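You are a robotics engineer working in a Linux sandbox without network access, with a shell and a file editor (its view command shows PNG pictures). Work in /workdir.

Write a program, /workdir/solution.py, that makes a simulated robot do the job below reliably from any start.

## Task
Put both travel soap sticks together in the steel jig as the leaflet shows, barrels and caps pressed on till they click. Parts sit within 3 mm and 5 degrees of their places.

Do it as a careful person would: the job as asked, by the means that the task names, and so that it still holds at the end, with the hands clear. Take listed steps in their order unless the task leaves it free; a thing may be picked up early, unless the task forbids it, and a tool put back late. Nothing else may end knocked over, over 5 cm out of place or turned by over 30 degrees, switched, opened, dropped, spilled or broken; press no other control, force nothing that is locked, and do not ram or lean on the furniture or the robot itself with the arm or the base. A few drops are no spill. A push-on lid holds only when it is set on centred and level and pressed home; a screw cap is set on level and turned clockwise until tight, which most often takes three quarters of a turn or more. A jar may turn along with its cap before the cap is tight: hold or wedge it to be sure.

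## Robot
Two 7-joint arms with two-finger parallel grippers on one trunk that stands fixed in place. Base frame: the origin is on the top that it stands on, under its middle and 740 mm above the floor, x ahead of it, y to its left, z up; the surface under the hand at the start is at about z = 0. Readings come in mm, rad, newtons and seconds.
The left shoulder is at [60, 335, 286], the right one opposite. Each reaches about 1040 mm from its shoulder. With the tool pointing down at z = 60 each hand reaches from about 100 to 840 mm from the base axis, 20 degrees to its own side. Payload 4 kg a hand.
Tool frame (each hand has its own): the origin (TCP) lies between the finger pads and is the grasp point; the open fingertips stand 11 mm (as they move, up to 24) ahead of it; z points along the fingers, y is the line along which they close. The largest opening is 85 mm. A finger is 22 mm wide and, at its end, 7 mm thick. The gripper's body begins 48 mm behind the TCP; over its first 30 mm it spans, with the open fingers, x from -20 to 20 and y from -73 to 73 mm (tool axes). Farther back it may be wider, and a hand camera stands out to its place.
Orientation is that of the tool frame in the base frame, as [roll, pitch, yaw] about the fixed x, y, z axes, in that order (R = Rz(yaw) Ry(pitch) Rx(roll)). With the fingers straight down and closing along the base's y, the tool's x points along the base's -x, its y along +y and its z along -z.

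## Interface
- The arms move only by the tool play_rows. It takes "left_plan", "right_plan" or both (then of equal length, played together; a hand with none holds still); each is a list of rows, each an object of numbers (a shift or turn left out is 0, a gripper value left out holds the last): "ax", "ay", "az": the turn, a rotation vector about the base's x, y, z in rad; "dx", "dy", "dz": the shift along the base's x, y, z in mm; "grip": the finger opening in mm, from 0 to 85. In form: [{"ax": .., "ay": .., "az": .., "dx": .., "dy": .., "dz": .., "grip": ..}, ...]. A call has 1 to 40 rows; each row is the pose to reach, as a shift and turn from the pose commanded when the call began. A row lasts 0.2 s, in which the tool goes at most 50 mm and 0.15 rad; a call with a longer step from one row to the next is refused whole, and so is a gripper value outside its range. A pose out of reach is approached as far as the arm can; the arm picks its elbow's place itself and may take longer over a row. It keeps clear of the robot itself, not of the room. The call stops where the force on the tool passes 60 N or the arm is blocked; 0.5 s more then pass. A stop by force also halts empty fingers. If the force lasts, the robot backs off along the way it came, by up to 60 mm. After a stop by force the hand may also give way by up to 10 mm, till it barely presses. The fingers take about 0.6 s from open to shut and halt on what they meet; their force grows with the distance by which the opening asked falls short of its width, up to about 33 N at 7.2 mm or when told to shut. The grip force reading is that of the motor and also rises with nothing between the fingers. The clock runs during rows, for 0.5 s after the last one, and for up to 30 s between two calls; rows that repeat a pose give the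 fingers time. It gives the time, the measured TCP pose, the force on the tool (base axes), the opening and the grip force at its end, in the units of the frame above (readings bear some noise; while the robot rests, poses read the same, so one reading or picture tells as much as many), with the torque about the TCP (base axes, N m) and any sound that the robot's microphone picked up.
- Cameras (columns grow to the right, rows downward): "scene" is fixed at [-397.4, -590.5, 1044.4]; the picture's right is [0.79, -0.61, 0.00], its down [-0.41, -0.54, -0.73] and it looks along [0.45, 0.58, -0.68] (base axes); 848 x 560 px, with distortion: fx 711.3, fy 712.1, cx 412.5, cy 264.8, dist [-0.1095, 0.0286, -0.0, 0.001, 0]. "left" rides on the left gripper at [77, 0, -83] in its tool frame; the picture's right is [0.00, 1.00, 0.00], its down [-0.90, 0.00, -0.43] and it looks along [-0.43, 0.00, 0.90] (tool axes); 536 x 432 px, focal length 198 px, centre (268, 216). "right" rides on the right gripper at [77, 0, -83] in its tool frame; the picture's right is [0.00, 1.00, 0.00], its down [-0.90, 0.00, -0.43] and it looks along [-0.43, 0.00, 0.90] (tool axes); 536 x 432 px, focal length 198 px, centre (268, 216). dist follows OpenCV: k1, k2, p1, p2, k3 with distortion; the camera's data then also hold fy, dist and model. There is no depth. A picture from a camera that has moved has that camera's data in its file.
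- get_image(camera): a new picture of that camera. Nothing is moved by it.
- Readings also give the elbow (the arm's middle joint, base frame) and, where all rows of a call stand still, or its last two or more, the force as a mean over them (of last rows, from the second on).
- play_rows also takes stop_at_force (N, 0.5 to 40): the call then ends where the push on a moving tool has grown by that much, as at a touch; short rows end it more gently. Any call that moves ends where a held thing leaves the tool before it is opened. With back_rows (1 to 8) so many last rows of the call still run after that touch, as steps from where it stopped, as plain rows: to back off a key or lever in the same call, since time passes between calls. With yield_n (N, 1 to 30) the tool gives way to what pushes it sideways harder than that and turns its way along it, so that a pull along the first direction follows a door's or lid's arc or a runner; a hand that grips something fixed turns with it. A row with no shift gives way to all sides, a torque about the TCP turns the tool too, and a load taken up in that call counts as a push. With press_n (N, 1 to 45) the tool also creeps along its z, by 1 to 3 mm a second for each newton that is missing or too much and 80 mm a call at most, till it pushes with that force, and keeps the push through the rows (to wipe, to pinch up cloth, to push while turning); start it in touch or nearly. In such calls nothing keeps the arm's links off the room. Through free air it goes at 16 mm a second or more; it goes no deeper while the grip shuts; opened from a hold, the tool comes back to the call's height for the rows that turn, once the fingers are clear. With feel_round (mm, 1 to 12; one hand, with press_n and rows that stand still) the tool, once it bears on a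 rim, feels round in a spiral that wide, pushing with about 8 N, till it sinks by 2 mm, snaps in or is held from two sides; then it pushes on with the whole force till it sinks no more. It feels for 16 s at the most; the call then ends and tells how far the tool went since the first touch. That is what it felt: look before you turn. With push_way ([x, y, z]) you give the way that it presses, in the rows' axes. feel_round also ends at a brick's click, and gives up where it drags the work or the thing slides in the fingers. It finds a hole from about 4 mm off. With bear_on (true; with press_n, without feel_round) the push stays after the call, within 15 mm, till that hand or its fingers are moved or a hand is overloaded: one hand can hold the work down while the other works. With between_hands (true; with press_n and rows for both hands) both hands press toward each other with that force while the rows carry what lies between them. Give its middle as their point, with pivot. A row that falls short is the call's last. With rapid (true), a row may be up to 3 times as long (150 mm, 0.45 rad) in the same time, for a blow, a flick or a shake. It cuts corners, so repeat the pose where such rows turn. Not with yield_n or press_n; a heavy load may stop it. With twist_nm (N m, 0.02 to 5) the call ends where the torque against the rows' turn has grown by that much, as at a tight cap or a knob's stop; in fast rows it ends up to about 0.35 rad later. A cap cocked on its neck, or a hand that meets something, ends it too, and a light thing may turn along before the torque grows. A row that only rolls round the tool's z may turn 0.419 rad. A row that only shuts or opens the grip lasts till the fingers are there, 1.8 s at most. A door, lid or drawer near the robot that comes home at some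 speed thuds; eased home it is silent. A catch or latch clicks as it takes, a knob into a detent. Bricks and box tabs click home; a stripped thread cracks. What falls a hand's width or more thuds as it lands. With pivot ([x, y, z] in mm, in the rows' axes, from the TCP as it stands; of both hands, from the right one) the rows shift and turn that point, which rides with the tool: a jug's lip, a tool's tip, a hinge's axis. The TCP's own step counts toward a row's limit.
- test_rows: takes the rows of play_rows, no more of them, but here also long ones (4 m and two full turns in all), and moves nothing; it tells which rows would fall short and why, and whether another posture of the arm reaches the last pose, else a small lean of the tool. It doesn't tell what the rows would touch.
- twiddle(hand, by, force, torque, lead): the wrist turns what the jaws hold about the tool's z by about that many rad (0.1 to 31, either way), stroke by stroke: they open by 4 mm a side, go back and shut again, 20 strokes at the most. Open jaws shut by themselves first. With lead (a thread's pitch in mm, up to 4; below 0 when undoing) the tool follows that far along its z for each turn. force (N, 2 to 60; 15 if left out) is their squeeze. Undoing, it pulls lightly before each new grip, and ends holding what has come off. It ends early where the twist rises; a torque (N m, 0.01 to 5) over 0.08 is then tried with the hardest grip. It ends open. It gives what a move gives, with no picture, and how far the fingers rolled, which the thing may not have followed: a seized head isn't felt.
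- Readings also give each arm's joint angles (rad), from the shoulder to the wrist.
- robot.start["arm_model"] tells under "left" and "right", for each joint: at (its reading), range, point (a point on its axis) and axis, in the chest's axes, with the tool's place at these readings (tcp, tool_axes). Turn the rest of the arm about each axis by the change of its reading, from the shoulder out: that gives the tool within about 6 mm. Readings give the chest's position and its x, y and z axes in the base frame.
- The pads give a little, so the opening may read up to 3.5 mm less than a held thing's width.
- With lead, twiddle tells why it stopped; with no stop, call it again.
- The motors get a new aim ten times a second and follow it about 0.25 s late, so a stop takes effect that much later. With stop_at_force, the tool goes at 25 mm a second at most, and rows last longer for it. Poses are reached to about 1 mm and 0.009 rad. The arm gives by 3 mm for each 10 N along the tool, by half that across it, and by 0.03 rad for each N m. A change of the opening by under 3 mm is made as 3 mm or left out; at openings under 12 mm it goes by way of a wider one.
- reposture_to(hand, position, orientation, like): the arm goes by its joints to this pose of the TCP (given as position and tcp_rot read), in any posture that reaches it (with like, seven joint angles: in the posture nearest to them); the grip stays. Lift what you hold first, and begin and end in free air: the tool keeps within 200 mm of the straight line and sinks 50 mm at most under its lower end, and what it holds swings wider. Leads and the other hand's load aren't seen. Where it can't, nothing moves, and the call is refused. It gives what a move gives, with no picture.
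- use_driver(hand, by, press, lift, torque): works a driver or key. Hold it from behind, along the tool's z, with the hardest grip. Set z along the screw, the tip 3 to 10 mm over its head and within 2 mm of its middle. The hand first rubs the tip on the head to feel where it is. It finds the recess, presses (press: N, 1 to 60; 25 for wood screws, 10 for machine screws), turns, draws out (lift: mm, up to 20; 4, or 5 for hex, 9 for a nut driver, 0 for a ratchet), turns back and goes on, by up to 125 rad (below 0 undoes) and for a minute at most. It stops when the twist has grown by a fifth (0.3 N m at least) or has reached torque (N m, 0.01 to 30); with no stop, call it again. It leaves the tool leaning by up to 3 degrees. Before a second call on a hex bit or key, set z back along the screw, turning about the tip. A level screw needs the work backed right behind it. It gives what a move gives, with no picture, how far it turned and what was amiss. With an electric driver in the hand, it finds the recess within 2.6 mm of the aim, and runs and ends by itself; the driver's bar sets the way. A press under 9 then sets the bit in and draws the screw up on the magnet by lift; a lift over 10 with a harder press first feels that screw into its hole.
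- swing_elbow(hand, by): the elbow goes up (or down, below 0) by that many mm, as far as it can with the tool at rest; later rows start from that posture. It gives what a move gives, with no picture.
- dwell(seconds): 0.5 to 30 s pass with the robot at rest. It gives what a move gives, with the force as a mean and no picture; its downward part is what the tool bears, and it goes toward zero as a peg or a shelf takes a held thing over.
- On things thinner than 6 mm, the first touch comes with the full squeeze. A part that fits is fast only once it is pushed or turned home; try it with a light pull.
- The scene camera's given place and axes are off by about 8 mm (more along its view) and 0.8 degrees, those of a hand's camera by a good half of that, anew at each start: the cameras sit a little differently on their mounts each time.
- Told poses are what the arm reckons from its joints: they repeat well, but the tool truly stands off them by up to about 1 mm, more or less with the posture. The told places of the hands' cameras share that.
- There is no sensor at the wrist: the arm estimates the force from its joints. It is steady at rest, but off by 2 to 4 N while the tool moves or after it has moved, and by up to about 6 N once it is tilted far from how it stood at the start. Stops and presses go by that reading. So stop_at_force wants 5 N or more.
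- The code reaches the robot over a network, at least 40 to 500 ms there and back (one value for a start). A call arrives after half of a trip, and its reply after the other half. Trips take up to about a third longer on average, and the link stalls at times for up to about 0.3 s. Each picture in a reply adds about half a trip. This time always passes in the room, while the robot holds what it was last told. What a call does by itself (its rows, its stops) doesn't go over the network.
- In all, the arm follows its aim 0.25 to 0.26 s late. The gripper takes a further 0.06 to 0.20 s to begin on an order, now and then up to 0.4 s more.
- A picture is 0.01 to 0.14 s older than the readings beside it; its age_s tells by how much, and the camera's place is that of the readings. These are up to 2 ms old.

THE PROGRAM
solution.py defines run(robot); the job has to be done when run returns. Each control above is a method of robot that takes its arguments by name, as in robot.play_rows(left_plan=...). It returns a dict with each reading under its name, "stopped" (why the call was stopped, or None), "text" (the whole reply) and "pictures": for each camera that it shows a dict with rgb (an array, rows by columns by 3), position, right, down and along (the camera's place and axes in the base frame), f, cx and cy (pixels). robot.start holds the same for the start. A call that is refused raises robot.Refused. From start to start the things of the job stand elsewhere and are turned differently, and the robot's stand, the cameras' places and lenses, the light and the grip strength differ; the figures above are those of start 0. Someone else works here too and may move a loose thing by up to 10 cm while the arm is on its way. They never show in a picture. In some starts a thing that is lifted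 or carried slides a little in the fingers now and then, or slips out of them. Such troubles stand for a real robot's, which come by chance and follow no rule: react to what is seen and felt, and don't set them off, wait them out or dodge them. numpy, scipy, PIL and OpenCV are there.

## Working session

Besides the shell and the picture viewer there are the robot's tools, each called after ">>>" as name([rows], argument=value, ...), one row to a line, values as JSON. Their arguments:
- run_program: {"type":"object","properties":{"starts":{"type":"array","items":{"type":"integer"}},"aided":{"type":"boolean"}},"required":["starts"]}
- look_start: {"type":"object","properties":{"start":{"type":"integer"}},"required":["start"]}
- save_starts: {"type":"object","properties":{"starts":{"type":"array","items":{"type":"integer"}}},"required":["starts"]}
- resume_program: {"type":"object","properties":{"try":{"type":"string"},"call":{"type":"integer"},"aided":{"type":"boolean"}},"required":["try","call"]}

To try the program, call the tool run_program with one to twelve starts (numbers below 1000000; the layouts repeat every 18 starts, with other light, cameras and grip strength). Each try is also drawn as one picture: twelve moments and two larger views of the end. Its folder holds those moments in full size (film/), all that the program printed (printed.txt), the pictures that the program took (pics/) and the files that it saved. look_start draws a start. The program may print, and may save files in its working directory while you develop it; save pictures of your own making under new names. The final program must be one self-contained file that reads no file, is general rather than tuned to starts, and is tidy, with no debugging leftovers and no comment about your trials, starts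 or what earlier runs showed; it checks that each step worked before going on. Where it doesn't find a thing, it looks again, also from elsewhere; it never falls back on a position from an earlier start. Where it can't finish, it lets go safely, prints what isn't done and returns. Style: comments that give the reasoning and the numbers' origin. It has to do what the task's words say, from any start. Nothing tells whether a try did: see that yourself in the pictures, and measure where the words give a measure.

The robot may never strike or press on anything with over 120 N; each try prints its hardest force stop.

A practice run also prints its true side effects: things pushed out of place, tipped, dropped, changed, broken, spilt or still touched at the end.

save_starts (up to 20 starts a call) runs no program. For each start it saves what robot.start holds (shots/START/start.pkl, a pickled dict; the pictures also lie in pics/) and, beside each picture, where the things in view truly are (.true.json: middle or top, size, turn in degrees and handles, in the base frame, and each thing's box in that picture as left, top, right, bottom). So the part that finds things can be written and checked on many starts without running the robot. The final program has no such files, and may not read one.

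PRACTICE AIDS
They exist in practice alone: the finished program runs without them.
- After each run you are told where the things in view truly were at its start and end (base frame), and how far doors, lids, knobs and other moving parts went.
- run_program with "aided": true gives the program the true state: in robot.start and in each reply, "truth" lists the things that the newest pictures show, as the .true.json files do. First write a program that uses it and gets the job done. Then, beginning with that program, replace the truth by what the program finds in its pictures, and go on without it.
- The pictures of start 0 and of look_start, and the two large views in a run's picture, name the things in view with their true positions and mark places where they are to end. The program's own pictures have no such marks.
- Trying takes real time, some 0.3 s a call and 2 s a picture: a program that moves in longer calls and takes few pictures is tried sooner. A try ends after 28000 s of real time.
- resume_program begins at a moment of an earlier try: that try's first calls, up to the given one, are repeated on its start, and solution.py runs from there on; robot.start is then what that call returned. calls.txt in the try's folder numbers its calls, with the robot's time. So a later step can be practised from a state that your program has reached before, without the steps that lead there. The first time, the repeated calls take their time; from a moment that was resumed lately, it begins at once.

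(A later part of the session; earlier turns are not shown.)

View /workdir/v.png

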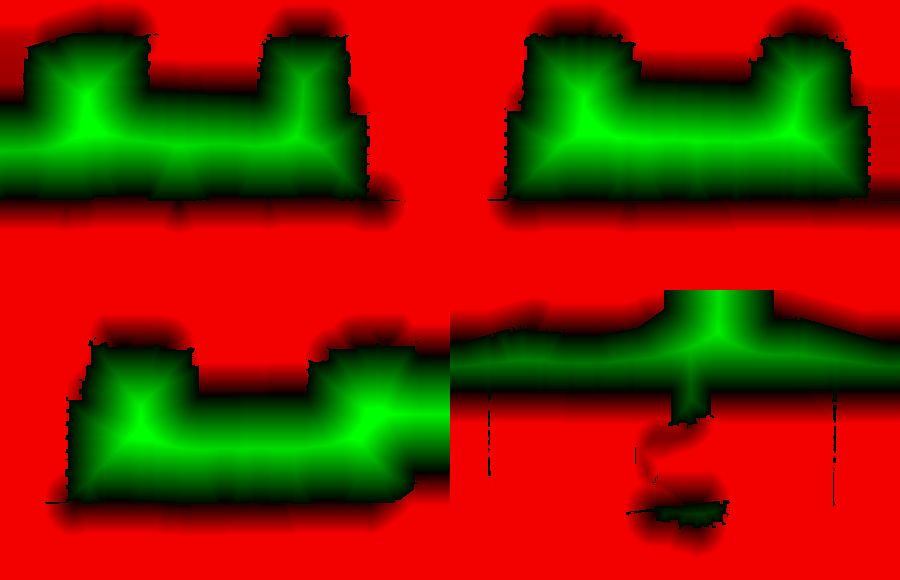

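```bash
cd /workdir && cat build.sh && ls -la . src dev runs && cat src/00_head.py src/10_geometry.py
```

```text
#!/bin/bash
cd /workdir; cat src/*.py > dev/sol.py; cat dev/sol.py "$@" > solution.py
.:
total 12664
drwxr-xr-x  8 agent agent    4096 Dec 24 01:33 .
drwxr-xr-x 22 root  root     4096 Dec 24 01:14 ..
-rwxr-xr-x  1 agent agent      86 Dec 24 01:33 build.sh
drwxr-xr-x  2 agent agent    4096 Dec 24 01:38 dev
-rw-r--r--  1 agent agent 1140271 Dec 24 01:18 leaf.png
-rw-r--r--  1 agent agent 3733080 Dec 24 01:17 m0.png
-rw-r--r--  1 agent agent 4021487 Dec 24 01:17 m1.png
-rw-r--r--  1 agent agent 3930653 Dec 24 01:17 m2.png
drwxr-xr-x  2 agent agent    4096 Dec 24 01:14 pics
drwxr-xr-x 12 agent agent    4096 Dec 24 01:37 runs
drwxr-xr-x 28 agent agent    4096 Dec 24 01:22 shots
-rw-r--r--  1 agent agent   36063 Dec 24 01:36 solution.py
drwxr-xr-x  2 agent agent    4096 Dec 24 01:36 src
drwxr-xr-x  3 agent agent    4096 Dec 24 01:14 start0
-rw-r--r--  1 agent agent   56356 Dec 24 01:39 v.png

dev:
total 76
drwxr-xr-x 2 agent agent  4096 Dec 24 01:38 .
drwxr-xr-x 8 agent agent  4096 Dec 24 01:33 ..
-rw-r--r-- 1 agent agent  2243 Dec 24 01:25 ba.py
-rw-r--r-- 1 agent agent  2366 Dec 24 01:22 base.py
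-rw-r--r-- 1 agent agent  2297 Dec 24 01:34 dims.py
-rw-r--r-- 1 agent agent   504 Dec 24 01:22 mont.py
-rw-r--r-- 1 agent agent 35172 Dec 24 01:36 sol.py
-rw-r--r-- 1 agent agent  1388 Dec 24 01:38 surv.py
-rw-r--r-- 1 agent agent   712 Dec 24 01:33 t.py
-rw-r--r-- 1 agent agent  1382 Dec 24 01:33 util.py
-rw-r--r-- 1 agent agent   891 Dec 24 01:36 x_survey.py

runs:
total 48
drwxr-xr-x 12 agent agent 4096 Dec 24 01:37 .
drwxr-xr-x  8 agent agent 4096 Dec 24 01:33 ..
drwxr-xr-x  4 agent agent 4096 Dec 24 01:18 002_start0
drwxr-xr-x  4 agent agent 4096 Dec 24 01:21 003_start2
drwxr-xr-x  4 agent agent 4096 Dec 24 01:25 005_start17
drwxr-xr-x  4 agent agent 4096 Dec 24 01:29 006_start17
drwxr-xr-x  4 agent agent 4096 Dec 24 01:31 007_start17
drwxr-xr-x  4 agent agent 4096 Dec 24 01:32 008_start17
drwxr-xr-x  4 agent agent 4096 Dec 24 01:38 009_start0
drwxr-xr-x  4 agent agent 4096 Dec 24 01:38 009_start14
drwxr-xr-x  4 agent agent 4096 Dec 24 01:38 009_start15
drwxr-xr-x  4 agent agent 4096 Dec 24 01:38 009_start5

src:
total 52
drwxr-xr-x 2 agent agent  4096 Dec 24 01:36 .
drwxr-xr-x 8 agent agent  4096 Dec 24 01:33 ..
-rw-r--r-- 1 agent agent   299 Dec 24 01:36 00_head.py
-rw-r--r-- 1 agent agent  9710 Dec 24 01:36 10_geometry.py
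-rw-r--r-- 1 agent agent 11915 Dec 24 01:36 20_vision.py
-rw-r--r-- 1 agent agent  6709 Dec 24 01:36 30_search.py
-rw-r--r-- 1 agent agent  6539 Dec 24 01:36 40_motion.py
"""Put the two travel soap sticks together in the steel jig."""
import re
from collections import namedtuple
from itertools import product

import cv2
import numpy as np
from scipy.ndimage import map_coordinates
from scipy.optimize import least_squares
from scipy.spatial.transform import Rotation

# ---------------------------------------------------------------------------
# Shapes (mm, rad). Overall sizes are the parts' own; steps, labels and the
# robot's outline were measured in calibrated close-up pictures.
# ---------------------------------------------------------------------------

UP = np.array([0.0, 0.0, 1.0])
SIDE = {"left": 1.0, "right": -1.0}
COLOURS = ("green", "purple")
KINDS = ("foot", "barrel", "stick", "cap")  # the leaflet's steps 2 to 5

CASE_RADIUS = {"green": 17.5, "purple": 22.5}
# A part is a stack of cylinders: (radius beyond the case's, bottom, top, coloured).
PROFILE = {
    "foot": [(-0.2, 0, 16, True), (-5.3, 16, 21.8, True), (-6.6, 21.8, 23.3, True)],
    "barrel": [(0, 0, 7.2, False), (0, 7.2, 33.3, True), (0, 33.3, 42, False), (-2.2, 42, 60, False)],
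    "stick": [(-6.8, 0, 1.5, True), (-5.5, 1.5, 68.5, True), (-6.8, 68.5, 70, True)],
    "cap": [(0.5, 0, 38, True), (-1.5, 38, 40, True)],
}
PLATE = np.array([200.0, 85.0, 12.0])
RING_TOP = 20.0
RING_WALL = (0.75, 5.5)  # inner and outer radius, beyond the case's
RING_OFFSET = {"green": 52.0, "purple": -52.0}  # along the plate, from its middle
SEAT = {"foot": 14.0, "barrel": 31.0, "stick": 37.3, "cap": 73.0}  # undersides, once home
SHOULDER = {hand: np.array([60.0, 330.0 * side, 286.0]) for hand, side in SIDE.items()}
WRIST_BEHIND_TCP = 310.0


def unit(v):
    return v / np.linalg.norm(v, axis=-1, keepdims=True)


def level(angle):
    """The horizontal unit vector at this bearing."""
    return np.array([np.cos(angle), np.sin(angle), 0.0])


def turn(rotvec):
    return Rotation.from_rotvec(rotvec).as_matrix()


def wrap(angle):
    return (angle + np.pi) % (2 * np.pi) - np.pi


def axes_along(axis):
    """Right-handed axes (as columns) whose third is the given one."""
    first = unit(np.cross(axis, np.eye(3)[np.argmin(np.abs(axis))]))
    return np.column_stack([first, np.cross(axis, first), axis])


class Box:
    """A solid given by its middle, its axes (columns) and its half sizes."""

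    CORNERS = np.array(list(product((-1, 1), repeat=3)))

    def __init__(self, centre, axes, half, colour=None):
        self.centre = np.asarray(centre, float)
        self.axes = axes
        self.half = np.asarray(half, float)
        self.colour = colour

    @classmethod
    def spanning(cls, xs, ys, zs):
        ends = np.array([xs, ys, zs], float)
        return cls(ends.mean(1), np.eye(3), np.ptp(ends, axis=1) / 2)

    def placed(self, origin, axes):
        return type(self)(origin + axes @ self.centre, axes @ self.axes, self.half, self.colour)

    def corners(self):
        return self.centre + (self.CORNERS * self.half) @ self.axes.T

    def beyond(self, local):
        return np.abs(local) - self.half

    def distance(self, points):
        """From each point to the surface; below zero inside."""
        beyond = self.beyond((points - self.centre) @ self.axes)
        return np.linalg.norm(np.maximum(beyond, 0), axis=-1) + np.minimum(beyond.max(-1), 0)

    def crossing(self, start, rays):
        a, b = (-self.half - start) / rays, (self.half - start) / rays
        return np.minimum(a, b).max(-1), np.maximum(a, b).min(-1)

    def hit(self, origin, rays):
        """How far along each ray the solid begins; infinite where the ray misses."""
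        near, far = self.crossing((origin - self.centre) @ self.axes, rays @ self.axes + 1e-9)
        return np.where((near < far) & (near > 0), near, np.inf)


class Cylinder(Box):
    """The cylinder that fills such a box along its third axis."""

    @classmethod
    def between(cls, start, end, radius, colour=None):
        start, end = np.asarray(start, float), np.asarray(end, float)
        half = (radius, radius, np.linalg.norm(end - start) / 2)
        return cls((start + end) / 2, axes_along(unit(end - start)), half, colour)

    def beyond(self, local):
        radial = np.hypot(local[..., 0], local[..., 1])
        return np.stack([radial, np.abs(local[..., 2])], -1) - self.half[1:]

    def crossing(self, start, rays):
        speed = rays[..., 0] ** 2 + rays[..., 1] ** 2
        middle = -(rays[..., :2] @ start[:2]) / speed
        chord = middle ** 2 - (start[:2] @ start[:2] - self.half[0] ** 2) / speed
        chord = np.sqrt(np.maximum(chord, 0))
        a, b = (-self.half[2] - start[2]) / rays[..., 2], (self.half[2] - start[2]) / rays[..., 2]
        return (np.maximum(middle - chord, np.minimum(a, b)),
                np.minimum(middle + chord, np.maximum(a, b)))


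class Thing:
    """Something rigid: an origin in the middle of its underside, and its axes."""

    def __init__(self, origin, axes):
        self.origin = np.asarray(origin, float)
        self.axes = axes

    def at(self, origin, axes=None):
        """The same thing somewhere else."""
        twin = object.__new__(type(self))
        twin.__dict__.update(self.__dict__)
        Thing.__init__(twin, origin, self.axes if axes is None else axes)
        return twin

    def placed(self, origin, axes):
        return self.at(origin + axes @ self.origin, axes @ self.axes)

    def nudged(self, shift, rotvec):
        """Shifted, and turned about its middle."""
        spin = turn(rotvec)
        return self.at(self.middle + shift + spin @ (self.origin - self.middle), spin @ self.axes)

    def solids(self):
        return [solid.placed(self.origin, self.axes) for solid in self.shape]


class Part(Thing):
    def __init__(self, colour, kind):
        super().__init__(np.zeros(3), np.eye(3))
        self.colour, self.kind, self.name = colour, kind, f"{colour} {kind}"
        self.shape = [Cylinder.between(low * UP, high * UP, CASE_RADIUS[colour] + extra,
                                       colour if coloured else None)
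                      for extra, low, high, coloured in PROFILE[kind]]
        self.radius = max(solid.half[0] for solid in self.shape)
        self.height = PROFILE[kind][-1][2]

    @property
    def axis(self):
        return self.axes[:, 2]

    @property
    def middle(self):
        return self.origin + self.axis * self.height / 2

    def outline(self, eye):
        """Points and tangents of the lines where its colour may end, seen from eye."""
        points, tangents = [], []
        angles = np.linspace(0, 2 * np.pi, 48, endpoint=False)
        spokes = np.column_stack([np.cos(angles), np.sin(angles), 0 * angles])
        for solid in self.solids():
            if solid.colour:
                radius, _, half = solid.half
                local = [(radius * spokes + end * UP, np.cross(UP, spokes)) for end in (-half, half)]
                x, y, _ = (eye - solid.centre) @ solid.axes
                heights = np.linspace(-half, half, int(half) + 2)[1:-1, None]
                if np.hypot(x, y) > radius:
                    for side in (-1, 1):
                        limb = level(np.arctan2(y, x) + side * np.arccos(radius / np.hypot(x, y)))
                        local.append((radius * limb + heights * UP, UP + 0 * heights))
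                points += [solid.centre + p @ solid.axes.T for p, _ in local]
                tangents += [t @ solid.axes.T for _, t in local]
        return np.vstack(points), np.vstack(tangents)


class Jig(Thing):
    name, colour = "jig", "grey"
    shape = [Box(PLATE[2] / 2 * UP, np.eye(3), PLATE / 2)] + [
        Cylinder.between((x, 0, PLATE[2]), (x, 0, RING_TOP), CASE_RADIUS[c] + RING_WALL[1], "grey")
        for c, x in RING_OFFSET.items()
    ] + [Box(PLATE[2] * UP, np.eye(3), (*PLATE[:2] / 2, 0.01), "grey")]  # its sides mirror the table

    @property
    def middle(self):
        return self.origin + PLATE[2] * UP

    def ring(self, colour):
        return self.origin + RING_OFFSET[colour] * self.axes[:, 0]

    def outline(self, eye):
        corners = self.solids()[-1].corners()[[1, 3, 7, 5, 1]]
        sides = [np.linspace(a, b, int(np.linalg.norm(b - a) / 4))[1:-1]
                 for a, b in zip(corners, corners[1:])]
        return np.vstack(sides), np.vstack([unit(s[-1] - s[0]) + 0 * s for s in sides])


# What stands fixed of the robot: the pole with its base and bracket, and the arms' columns.
TRUNK = [Cylinder.between((0, 0, 0), (0, 0, 48), 51),
         Box.spanning((-36, 36), (-36, 36), (48, 86)),
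         Box.spanning((-120, 71), (-26, 26), (86, 102)),
         Cylinder.between((-9, 0, 100), (-184, 0, 800), 18)]
for _x, _y, _ in SHOULDER.values():
    TRUNK += [Cylinder.between((_x, _y, 0), (_x, _y, 210), 48),
              Box.spanning((_x - 72, _x), (_y - 36, _y + 36), (0, 110)),
              Cylinder.between((_x, _y, 210), (_x, _y, 345), 68)]


def fingertip(opening):
    """How far the tips stand ahead of the TCP: 11 mm when open, and they swing on 57 mm links."""
    return np.sqrt(57.15 ** 2 - (opening / 2 - 4.9) ** 2) - 32.0


def hand_shape(opening):
    """The gripper and the wrist as solids in the tool's frame."""
    tip, inner = fingertip(opening), opening / 2
    shape = [Box.spanning((-20, 20), (-70, 70), (-100, -48)),  # palm and outer links
             Box.spanning((-55, -30), (-22, 22), (-121, -84)),  # box opposite the camera
             Box.spanning((40, 75), (-46, 46), (-170, -132)),  # the wrist's own sensor head
             Cylinder.between(-100 * UP, -140 * UP, 39),
             Cylinder.between(-140 * UP, -(WRIST_BEHIND_TCP + 45) * UP, 47)]
    for s in (-1, 1):
        shape += [Box.spanning((-11, 11), (s * inner, s * (inner + 7.5)), (tip - 7, tip)),
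                  Box.spanning((-11, 11), (s * inner, s * (inner + 14)), (tip - 40, tip - 7)),
                  Box.spanning((-19, 19), (s * inner, s * (inner + 35)), (-48, tip - 40))]
    return shape


CAMERA_BODY = Box.spanning((58, 97), (-14, 14), (-116, -83))
```

```bash
cd /workdir && cat src/20_vision.py
```

```text
# ---------------------------------------------------------------------------
# Measuring in the hand cameras' pictures
# ---------------------------------------------------------------------------

# How far a hand camera may be off what is told: shift (mm), turn (rad), focal length (share).
MOUNT_DOUBT = np.array([5.0, 5.0, 5.0, 0.008, 0.008, 0.008, 0.01])
EDGE_BIAS = -0.17  # px: coloured patches measure this much too small all round
EDGE_DOUBT = 0.8  # px: twice an edge point's scatter, because neighbours err alike
TABLE_RATIOS = np.array([-0.19, -0.22])  # log green/red and blue/green of the brown top in white light


def in_work_area(points):
    """The stretch of table that is searched: from its near edge to well beyond both arms."""
    return (points[..., 0] > -130) & (points[..., 0] < 560) & (np.abs(points[..., 1]) < 640)


def pixel_grid(low, high, step=1):
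    return np.stack(np.meshgrid(*[np.arange(a, b, step) for a, b in zip(low, high)]), -1).astype(float)


class Camera:
    """What is learnt about one hand's camera: its mount error and its colour cast."""

    def __init__(self):
        self.mount = np.zeros(7)
        self.cast = None


class View:
    """One picture of a hand camera."""

    def __init__(self, picture, camera, screens):
        self.rgb = picture["rgb"].astype(np.float32)
        self.size = np.array(self.rgb.shape[1::-1])
        self.told_eye = np.array(picture["position"], float)
        self.told_axes = np.column_stack([picture[k] for k in ("right", "down", "along")])
        self.told_focal = picture["f"]
        self.centre = np.array([picture["cx"], picture["cy"]])
        self.camera = camera
        self.screens = screens  # solids of the robot that hide what is behind them
        self.maps = self.colour_maps()

    def colour_maps(self):
        """Per colour, a picture that is above zero where that colour shows.

        Log ratios of the channels do not change with shade. The table, which fills most of
        a first view, gives the cast. Green against the mean of red and blue is zero for both
        table and steel, 0.19 for green soap and -0.24 for purple soap; the plastics lie twice
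        as far out. The limits are half way."""
        logs = np.log(cv2.GaussianBlur(self.rgb, (0, 0), 0.6) + 8)
        ratios = np.diff(logs, axis=2)
        if self.camera.cast is None:
            pixels = pixel_grid((0, 0), self.size, 4)
            bare = in_work_area(self.on_level(pixels, 0)) & (self.cast(pixels, self.screens)[0] < 0)
            self.camera.cast = np.median(ratios[::4, ::4][bare], axis=0) - TABLE_RATIOS
        over_red, over_green = (ratios - self.camera.cast).astype(np.float32).transpose(2, 0, 1)
        greenness = (over_red - over_green) / 2
        return {"green": np.minimum(greenness - 0.09, over_red),
                "purple": np.minimum(-greenness - 0.11, over_green - 0.05),
                "grey": over_red + over_green - TABLE_RATIOS.sum() / 2}

    def optics(self, mount=None):
        mount = self.camera.mount if mount is None else mount
        return (self.told_eye + self.told_axes @ mount[:3], self.told_axes @ turn(mount[3:6]),
                self.told_focal * (1 + mount[6]))

    @property
    def eye(self):
        return self.optics()[0]

    def project(self, points, mount=None):
        eye, axes, focal = self.optics(mount)
        local = (points - eye) @ axes
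        return self.centre + focal * local[..., :2] / np.maximum(local[..., 2:], 1.0)

    def rays(self, pixels):
        _, axes, focal = self.optics()
        return unit((pixels - self.centre) / focal @ axes[:, :2].T + axes[:, 2])

    def on_level(self, pixels, height):
        """The points at this height that the pixels show."""
        eye, rays = self.eye, self.rays(pixels)
        return eye + rays * (height - eye[2]) / np.minimum(rays[..., 2:], -1e-3)

    def shows(self, pixels, border=0):
        return np.all((pixels >= border) & (pixels <= self.size - 1 - border), axis=-1)

    def cast(self, pixels, solids):
        """For each pixel, the index of the nearest solid (-1 for none) and its distance."""
        eye, rays = self.eye, self.rays(pixels)
        index, depth = np.full(rays.shape[:-1], -1), np.full(rays.shape[:-1], np.inf)
        if rays.size:
            # Solids wholly outside the cone round these rays need no closer look.
            sight = unit(rays.reshape(-1, 3).mean(0))
            spread = np.arccos(min((rays @ sight).min(), 1.0))
            for i, solid in enumerate(solids):
                way = solid.centre - eye
                far, size = np.linalg.norm(way), np.linalg.norm(solid.half)
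                if far <= size or np.arccos(way @ sight / far * 0.999999) < spread + np.arcsin(size / far):
                    hit = solid.hit(eye, rays)
                    index[hit < depth] = i
                    depth = np.minimum(depth, hit)
        return index, depth


def sample(image, pixels):
    return map_coordinates(image, [pixels[..., 1], pixels[..., 0]], order=1, mode="nearest")


Edges = namedtuple("Edges", "view local pixels normals expected")


def find_edges(view, thing, others, reach):
    """Where the thing's colour ends, within `reach` pixels of where it is expected to."""
    eye = view.eye
    points, tangents = thing.outline(eye)
    pixels = view.project(points)
    keep = view.shows(pixels, reach + 3)
    points, tangents, pixels = points[keep], tangents[keep], pixels[keep]
    normals = unit(view.project(points + 0.1 * tangents) - pixels + 1e-12)[:, ::-1] * (1, -1)

    # A line counts where the model has the thing's colour on just one side, and nothing in front.
    own = thing.solids()
    solids = own + [s for other in others for s in other.solids()] + view.screens
    steps = np.array([-2.0, -0.3, 0.3, 2.0])
    index, depth = view.cast(pixels[:, None] + steps[:, None] * normals[:, None], solids)
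    alike = np.array([s.colour == thing.colour for s in solids] + [False])[index]
    inside = alike & (index < len(own))
    hidden = (index >= len(own)) & (depth < np.linalg.norm(points - eye, axis=1)[:, None] - 4)
    outside = ~alike & ~hidden
    facing = (inside[:, :2].all(1) & outside[:, 2:].all(1)).astype(int)
    facing -= inside[:, 2:].all(1) & outside[:, :2].all(1)
    keep = facing != 0
    points, pixels, normals = points[keep], pixels[keep], (normals * facing[:, None])[keep]

    # Roughly: the steepest fall of the colour on the way out, with that colour just inside.
    steps = np.arange(-reach - 1.5, reach + 1.75, 0.5)
    profile = sample(view.maps[thing.colour], pixels[:, None] + steps[:, None] * normals[:, None])
    inner, outer = profile[:, :-6], profile[:, 6:]
    fall = np.where((inner > 0) & (outer < inner / 2), profile[:, 1:-5] - profile[:, 5:-1], 0)
    pixels = pixels + steps[3:-3][fall.argmax(1), None] * normals
    found = fall.max(1) > 0.08

    # Finely: blur mixes the two sides' colours, so the edge is where the mix is half and half.
    steps = np.linspace(-2, 2, 17)
    for _ in range(2):
        line = pixels[:, None] + steps[:, None] * normals[:, None]
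        rgb = np.stack([sample(view.rgb[..., c], line) for c in range(3)], -1)
        within, beyond = rgb[:, :3].mean(1), rgb[:, -3:].mean(1)
        contrast = within - beyond
        # Mere brightness of the background counts little, as shadows gather round things.
        shade = unit(beyond + 1)
        weights = contrast - 0.9 * shade * np.sum(contrast * shade, 1, keepdims=True)
        mix = np.einsum("nsc,nc->ns", rgb - beyond[:, None], weights)
        mix /= np.sum(contrast * weights, 1, keepdims=True) + 1e-6
        pixels = pixels + (np.clip(mix[:, 2:-2], 0, 1).mean(1, keepdims=True) - 0.5) * 3.25 * normals
    local = (points - thing.origin) @ thing.axes
    return Edges(view, local[found], pixels[found], normals[found], len(found))


def misfit(edges, thing):
    """By how many pixels the edges lie outside the model's, and how the model's would move
    with the camera's mount and with the thing's shift and turn."""
    eye, axes, focal = edges.view.optics()
    points = thing.origin + edges.local @ thing.axes.T
    local = (points - eye) @ axes
    outward = np.sum(edges.normals * local[:, :2], 1) / local[:, 2]
    error = np.sum(edges.normals * (edges.pixels - edges.view.centre), 1) - focal * outward
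    pull = np.column_stack([edges.normals, -outward]) * focal / local[:, 2:]
    by_mount = np.column_stack([-pull, np.cross(pull, local), focal * outward])
    pull = pull @ axes.T
    return error - EDGE_BIAS, by_mount, np.stack([pull, np.cross(points - thing.middle, pull)], 1)


def adjust(things, doubts, views, others=(), reaches=(6, 3, 2), camera=None, frame=np.eye(3)):
    """Move the things, and the camera's mount if given, till their outlines fit the views.

    Each thing's doubts say how far it may be off: three shifts and three turns in the axes
    of `frame`. Returns the things and, for each, the share of its outline that was seen."""
    things = list(things)
    scale = np.concatenate([MOUNT_DOUBT * (camera is not None), *doubts])
    gone = np.zeros(len(scale))
    if camera:
        gone[:7] = camera.mount / MOUNT_DOUBT
    for reach in reaches:
        edges = [[find_edges(view, thing, [t for t in (*things, *others) if t is not thing], reach)
                  for view in views] for thing in things]
        for _ in range(5):
            normal, gradient = np.eye(len(scale)), -gone
            for i, thing in enumerate(things):
                own = np.r_[:7, 7 + 6 * i:13 + 6 * i]
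                for edge in edges[i]:
                    error, by_mount, by_thing = misfit(edge, thing)
                    slope = np.hstack([by_mount, (by_thing @ frame).reshape(-1, 6)]) * scale[own]
                    weight = 1 / (1 + (4 * error / reach) ** 2) / EDGE_DOUBT ** 2
                    normal[np.ix_(own, own)] += slope.T * weight @ slope
                    gradient[own] += slope.T @ (weight * error)
            step = np.linalg.solve(normal, gradient)
            gone += step
            step *= scale
            things = [thing.nudged(*twist @ frame.T)
                      for thing, twist in zip(things, step[7:].reshape(-1, 2, 3))]
            if camera:
                camera.mount += step[:7]
    seen = [sum(np.sum(np.abs(misfit(e, thing)[0]) < 1) for e in own) / max(sum(e.expected for e in own), 1)
            for thing, own in zip(things, edges)]
    return things, seen


def overlap(view, thing, others):
    """Compare the thing's expected patch with the picture.

    Returns the area on which both agree and the area that either claims, as shares of the
    whole patch; what is hidden or outside the picture counts in neither."""
    own = thing.solids()
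    corners = np.vstack([solid.corners() for solid in own])
    eye, axes, _ = view.optics()
    outline = view.project(corners)
    if np.min((corners - eye) @ axes[:, 2]) < 20 or not view.shows(outline).any():
        return np.zeros(2)
    low, high = outline.min(0) - 2, outline.max(0) + 2
    pixels = pixel_grid(low, high, max(1.0, np.max(high - low) / 32))
    index, depth = view.cast(pixels, own)
    rest = [s for other in others for s in other.solids()] + view.screens
    clear = view.shows(pixels) & (depth <= view.cast(pixels, rest)[1])
    coloured = np.array([solid.colour is not None for solid in own] + [False])[index]
    shown = sample(view.maps[thing.colour], pixels) > 0
    agree = np.where(coloured, shown, ~shown & (sample(view.maps["grey"], pixels) > 0))
    patch = index >= 0
    return np.array([np.sum(clear & patch & agree), np.sum(clear & (patch | shown))]) / max(patch.sum(), 1)


def likeness(thing, views, others):
    """From 0 to 1: how well the views bear the thing out. A mere glimpse cannot score high."""
    agree, either = sum(overlap(view, thing, others) for view in views)
    return agree / max(either, 0.7)
```

```bash
cd /workdir && cat src/30_search.py src/40_motion.py
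```

```text
# ---------------------------------------------------------------------------
# Finding the table, the jig and the parts
# ---------------------------------------------------------------------------

# Doubts for adjust(): shifts (mm) and turns (rad).
SLIDING = np.array([10, 10, 0, 0, 0, 0.0])
SLIDING_AND_TURNING = np.array([10, 10, 0, 0, 0, 0.2])
TUMBLED = np.array([10, 10, 5, 0.2, 0.2, 0.2])

FOUND = 0.62  # likeness from which a part counts as found


class Table:
    """A map of where the bare top was seen, and of how high things may stand elsewhere."""

    CELL = 4.0
    CORNER = np.array([-400.0, -900.0])
    SHAPE = (290, 450)

    def __init__(self, views):
        bare = np.zeros(self.SHAPE, bool)
        for view in views:
            shown, grey = self.flatten(view, 0)
            bare |= shown & (np.abs(grey - TABLE_RATIOS.sum() / 2) < 0.08)
        bare = cv2.morphologyEx(bare.astype(np.uint8), cv2.MORPH_OPEN, self.square(12))
        # Gaps up to 160 mm are the jig, the parts and the robot; wider ones are foreign ground.
        foreign = cv2.morphologyEx(1 - bare, cv2.MORPH_OPEN, self.square(160))
        foreign = cv2.dilate(foreign, self.square(28)) & (1 - bare)
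        self.inland = cv2.distanceTransform(1 - foreign, cv2.DIST_L2, 5) * self.CELL
        # Any of it may be the leaflet, whose sheet rises 2 mm per mm to 265 mm, with sheer sides.
        rise = 2 * cv2.distanceTransform(foreign, cv2.DIST_L2, 5) * self.CELL
        rise = cv2.dilate(rise, self.square(260)[:1]) * foreign
        self.heights = cv2.dilate(np.minimum(rise, 270), self.square(12))

    @classmethod
    def square(cls, size):
        return np.ones((int(size / cls.CELL) | 1,) * 2, np.uint8)

    @classmethod
    def cells(cls, height):
        places = cls.CORNER + cls.CELL * np.indices(cls.SHAPE).transpose(1, 2, 0)
        return np.dstack([places, np.full(cls.SHAPE, float(height))])

    @classmethod
    def flatten(cls, view, height):
        """For each cell at this height: whether the view shows it, and how grey it looks."""
        pixels = view.project(cls.cells(height))
        hidden = view.cast(pixel_grid((0, 0), view.size, 4), view.screens)[0] >= 0
        shown = view.shows(pixels) & (sample(hidden.astype(np.float32), pixels / 4) == 0)
        return shown, sample(view.maps["grey"], pixels)

    def read(self, layer, points):
        index = np.rint((points[..., :2] - self.CORNER) / self.CELL).astype(int)
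        index = np.clip(index, 0, np.array(self.SHAPE) - 1)
        return layer[index[..., 0], index[..., 1]]


def ring_evidence(jig, views):
    """Above zero if the large ring is at the end where the jig's model has it.

    Only the large ring has an edge at its outer radius, only the small one at its inner."""
    spokes = np.array([level(a) for a in np.linspace(0, 2 * np.pi, 60, endpoint=False)])
    circles = ((CASE_RADIUS["purple"] + RING_WALL[1], 1), (CASE_RADIUS["green"] + RING_WALL[0], -1))
    evidence = 0.0
    for view in views:
        grey = np.log(cv2.GaussianBlur(view.rgb.mean(2), (0, 0), 0.7) + 8)
        steepness = np.hypot(*np.gradient(grey))
        for colour, end in (("purple", 1), ("green", -1)):
            centre = jig.ring(colour) + (RING_TOP - 1) * UP
            pixels = np.array([view.project(centre + radius * spokes) for radius, _ in circles])
            shown = np.all(view.shows(pixels) & (view.cast(pixels, view.screens)[0] < 0), axis=0)
            edges = [sign for _, sign in circles] @ np.minimum(sample(steepness, pixels), 0.1)
            # From aslant the rings' walls smear over both circles.
            evidence += end * np.mean(edges * shown) * unit(view.eye - centre)[2] ** 4
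    return evidence


def guess_jig(views):
    """The best place for a grey oblong of the plate's size with table all round it."""
    total = count = 0
    for view in views:
        shown, grey = Table.flatten(view, PLATE[2])
        total, count = total + shown * np.sign(grey), count + shown
    grey = (total / np.maximum(count, 1)).astype(np.float32)
    places = Table.cells(0)
    offsets = Table.CELL * (np.indices((71, 71)).transpose(1, 2, 0) - 35)
    best = (-np.inf, None)
    for angle in np.radians(np.arange(0, 180, 3)):
        axes = turn(angle * UP)
        beyond = np.max(np.abs(offsets @ axes[:2, :2]) - PLATE[:2] / 2, axis=2)
        plate, border = beyond < 0, (beyond > 0) & (beyond < 24)
        score = cv2.filter2D(grey, -1, plate / plate.sum() - border / border.sum())
        score[~in_work_area(places)] = -np.inf
        if score.max() > best[0]:
            best = (score.max(), Jig(places.reshape(-1, 3)[score.argmax()], axes))
    return best[1]


def patches(view, colour):
    """The middles of the patches of this colour; pale veins in the soap are bridged."""
    mask = (view.maps[colour] > 0).astype(np.uint8)
    mask = cv2.morphologyEx(mask, cv2.MORPH_OPEN, np.ones((2, 2), np.uint8))
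    mask = cv2.morphologyEx(mask, cv2.MORPH_CLOSE, np.ones((5, 5), np.uint8))
    _, _, stats, middles = cv2.connectedComponentsWithStats(mask)
    return middles[1:][stats[1:, cv2.CC_STAT_AREA] >= 25] - 1  # the even opening shifts by a pixel


def resting_guesses(part, axis, views, table, jig):
    """The part at rest with this axis, wherever a patch of its colour points to."""
    coloured = [solid.centre[2] for solid in part.shape if solid.colour and solid.half[2] > 5][0]
    above = part.radius if abs(axis[2]) < 0.5 else coloured if axis[2] > 0 else part.height - coloured
    plate = jig.solids()[0]
    places = []
    for view in views:
        for pixel in patches(view, part.colour):
            place = view.on_level(pixel, above + SEAT["foot"])
            if plate.distance(place * (1, 1, 0) + UP) > 0:
                place = view.on_level(pixel, above)
            if (in_work_area(place) and table.read(table.inland, place) > 0
                    and all(np.linalg.norm(place - other) > 5 for other in places)):
                places.append(place)
    return [part.at(place - coloured * axis, axes_along(axis)) for place in places]


def find_standing(parts, views, table, jig, known):
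    """Those of the parts that stand upright somewhere, the clearest match first."""
    rated = [(likeness(guess, views, known), guess)
             for part in parts for guess in resting_guesses(part, UP, views, table, jig)]
    found = []
    for score, guess in sorted(rated, key=lambda entry: -entry[0]):
        if score > 0.35 and all(other.name != guess.name and
                                np.linalg.norm(other.origin - guess.origin) > 25 for other in found):
            found.append(guess)
    return adjust(found, [SLIDING] * len(found), views, known, (4, 2))[0]


# ---------------------------------------------------------------------------
# Moving the arms
# ---------------------------------------------------------------------------

class Trouble(Exception):
    """A step did not go as planned; the scene needs a fresh look."""


class Pose(namedtuple("Pose", "position heading tilt")):
    """A pose of the tool with its fingers closing level.

    heading is the bearing of the camera's side, counted on past a half turn so that it also
    tells how the wrist is wound; a tilt above zero leans the wrist away from that side."""

    @property
    def axes(self):
        c, s = np.cos(self.heading), np.sin(self.heading)
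        ct, st = np.cos(self.tilt), np.sin(self.tilt)
        return np.array([[c * ct, s, c * st], [s * ct, -c, s * st], [st, 0, -ct]])

    @property
    def wrist(self):
        return self.position - WRIST_BEHIND_TCP * self.axes[:, 2]

    def shifted(self, shift):
        return self._replace(position=self.position + shift)

    def toward(self, other, share):
        return Pose(*(a + (b - a) * share for a, b in zip(self, other)))

    def steps_to(self, other, length, angle):
        """How many steps of at most this length and angle lead to the other pose."""
        swing = np.hypot(other.heading - self.heading, other.tilt - self.tilt)
        return int(max(np.linalg.norm(other.position - self.position) / length, swing / angle)) + 1


def arm_bearing(hand, pose):
    x, y, _ = pose.wrist - SHOULDER[hand]
    return np.arctan2(y, x)


def unwound(hand, pose):
    """The same pose, counted so that the last joint stays within a half turn of its zero,
    at which the camera faces away from the shoulder."""
    bearing = arm_bearing(hand, pose)
    return pose._replace(heading=bearing + wrap(pose.heading - bearing))


def mirrored(hand, x, y, z, heading, tilt):
    """A pose given for the left hand, for either hand."""
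    return Pose(np.array([x, SIDE[hand] * y, z], float), SIDE[hand] * heading, tilt)


class Arm:
    """One arm's readings and motions."""

    REST = (270, 620, 380, 0.9, 0.0)  # out to its own side, well above the leaflet's top
    ELBOW_UP = [-0.9, 0.1, 0.0, 1.5, 0.0, 1.5, 0.0]

    def __init__(self, robot, hand, readings):
        self.robot, self.hand, self.readings = robot, hand, readings
        self.camera = Camera()
        self.rest = mirrored(hand, *self.REST)
        self.held = None  # the part in the fingers, in the tool's frame
        self.clicked = False

    def read(self, name):
        return np.array(self.readings[f"{self.hand}_{name}"], float)

    @property
    def position(self):
        return self.read("position")

    @property
    def axes(self):
        return Rotation.from_euler("xyz", self.read("tcp_rot")).as_matrix()

    @property
    def opening(self):
        return float(self.read("gripper_width"))

    @property
    def pose(self):
        axes = self.axes
        heading = np.arctan2(axes[0, 1], -axes[1, 1])
        return unwound(self.hand, Pose(self.position, heading, np.arctan2(axes[2, 0], -axes[2, 2])))

    @property
    def load(self):
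        """The held part in the base frame."""
        return self.held.placed(self.position, self.axes)

    def hold(self, part):
        self.held = part.placed(-self.position @ self.axes, self.axes.T)

    def solids(self):
        elbow = self.read("elbow")
        links = [Cylinder.between(elbow, end, 48) for end in (SHOULDER[self.hand], self.pose.wrist)]
        return links + [solid.placed(self.position, self.axes) for solid in hand_shape(self.opening)]

    def rows(self, poses):
        position, axes = self.position, self.axes
        return [row(pose.position - position, Rotation.from_matrix(pose.axes @ axes.T).as_rotvec())
                for pose in poses]

    def play(self, rows, **options):
        """Play the rows; returns why they were stopped, or None."""
        reply = self.robot.play_rows(**{f"{self.hand}_plan": rows}, **options)
        self.readings.update(reply)
        heard = " ".join(line for line in reply["text"].splitlines() if line.startswith("heard"))
        self.clicked |= "snap" in heard or "click" in heard
        if self.held and ("left the tool" in (reply["stopped"] or "") or self.opening < self.held.radius):
            name, self.held = self.held.name, None
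            raise Trouble(f"the {name} slipped out of the fingers")
        return reply["stopped"]

    def first_miss(self, path):
        """The index of the first pose of the path that the arm would not reach, or None."""
        poses, legs = [], []
        for leg, (a, b) in enumerate(zip([self.pose] + path, path)):
            count = a.steps_to(b, np.inf, 0.7)
            poses += [a.toward(b, (i + 1) / count) for i in range(count)]
            legs += [leg] * count
        text = self.robot.test_rows(**{f"{self.hand}_plan": self.rows(poses)})["text"]
        missed = re.search(r"fall short: rows? (\d+)", text)
        return legs[int(missed[1]) - 1] if missed else None

    def follow(self, path):
        """Go through the poses in straight legs, easing at each so that no corner is cut."""
        length, angle = (18, 0.075) if self.held else (30, 0.09)  # easing peaks at 1.5 times this
        poses = []
        for a, b in zip([self.pose] + path, path):
            shares = np.linspace(0, 1, a.steps_to(b, length, angle) + 2)[1:]
            poses += [a.toward(b, s * s * (3 - 2 * s)) for s in shares]
        poses += path[-1:] * 2  # time to come to rest before a picture
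        rows = self.rows(poses[:40])
        for start in range(40, len(poses) + 40, 40):
            stopped = self.play(rows)
            if stopped:
                raise Trouble(stopped)
            rows = self.rows(poses[start:start + 40])
        if np.linalg.norm(self.position - path[-1].position) > 6:
            raise Trouble(f"the {self.hand} arm fell short of its goal")

    def grip(self, opening):
        if abs(opening - self.opening) > 3:
            self.play([{"grip": float(opening)}])

    def reset_posture(self):
        """Go to rest with the elbow up: moves in rows let it wander, which costs reach."""
        angles = Rotation.from_matrix(self.rest.axes).as_euler("xyz")
        self.readings.update(self.robot.reposture_to(
            hand=self.hand, position=self.rest.position.tolist(), orientation=angles.tolist(),
            like=self.ELBOW_UP))


def row(shift, rotvec=(0, 0, 0)):
    return dict(zip(("dx", "dy", "dz", "ax", "ay", "az"), map(float, (*shift, *rotvec))))
```

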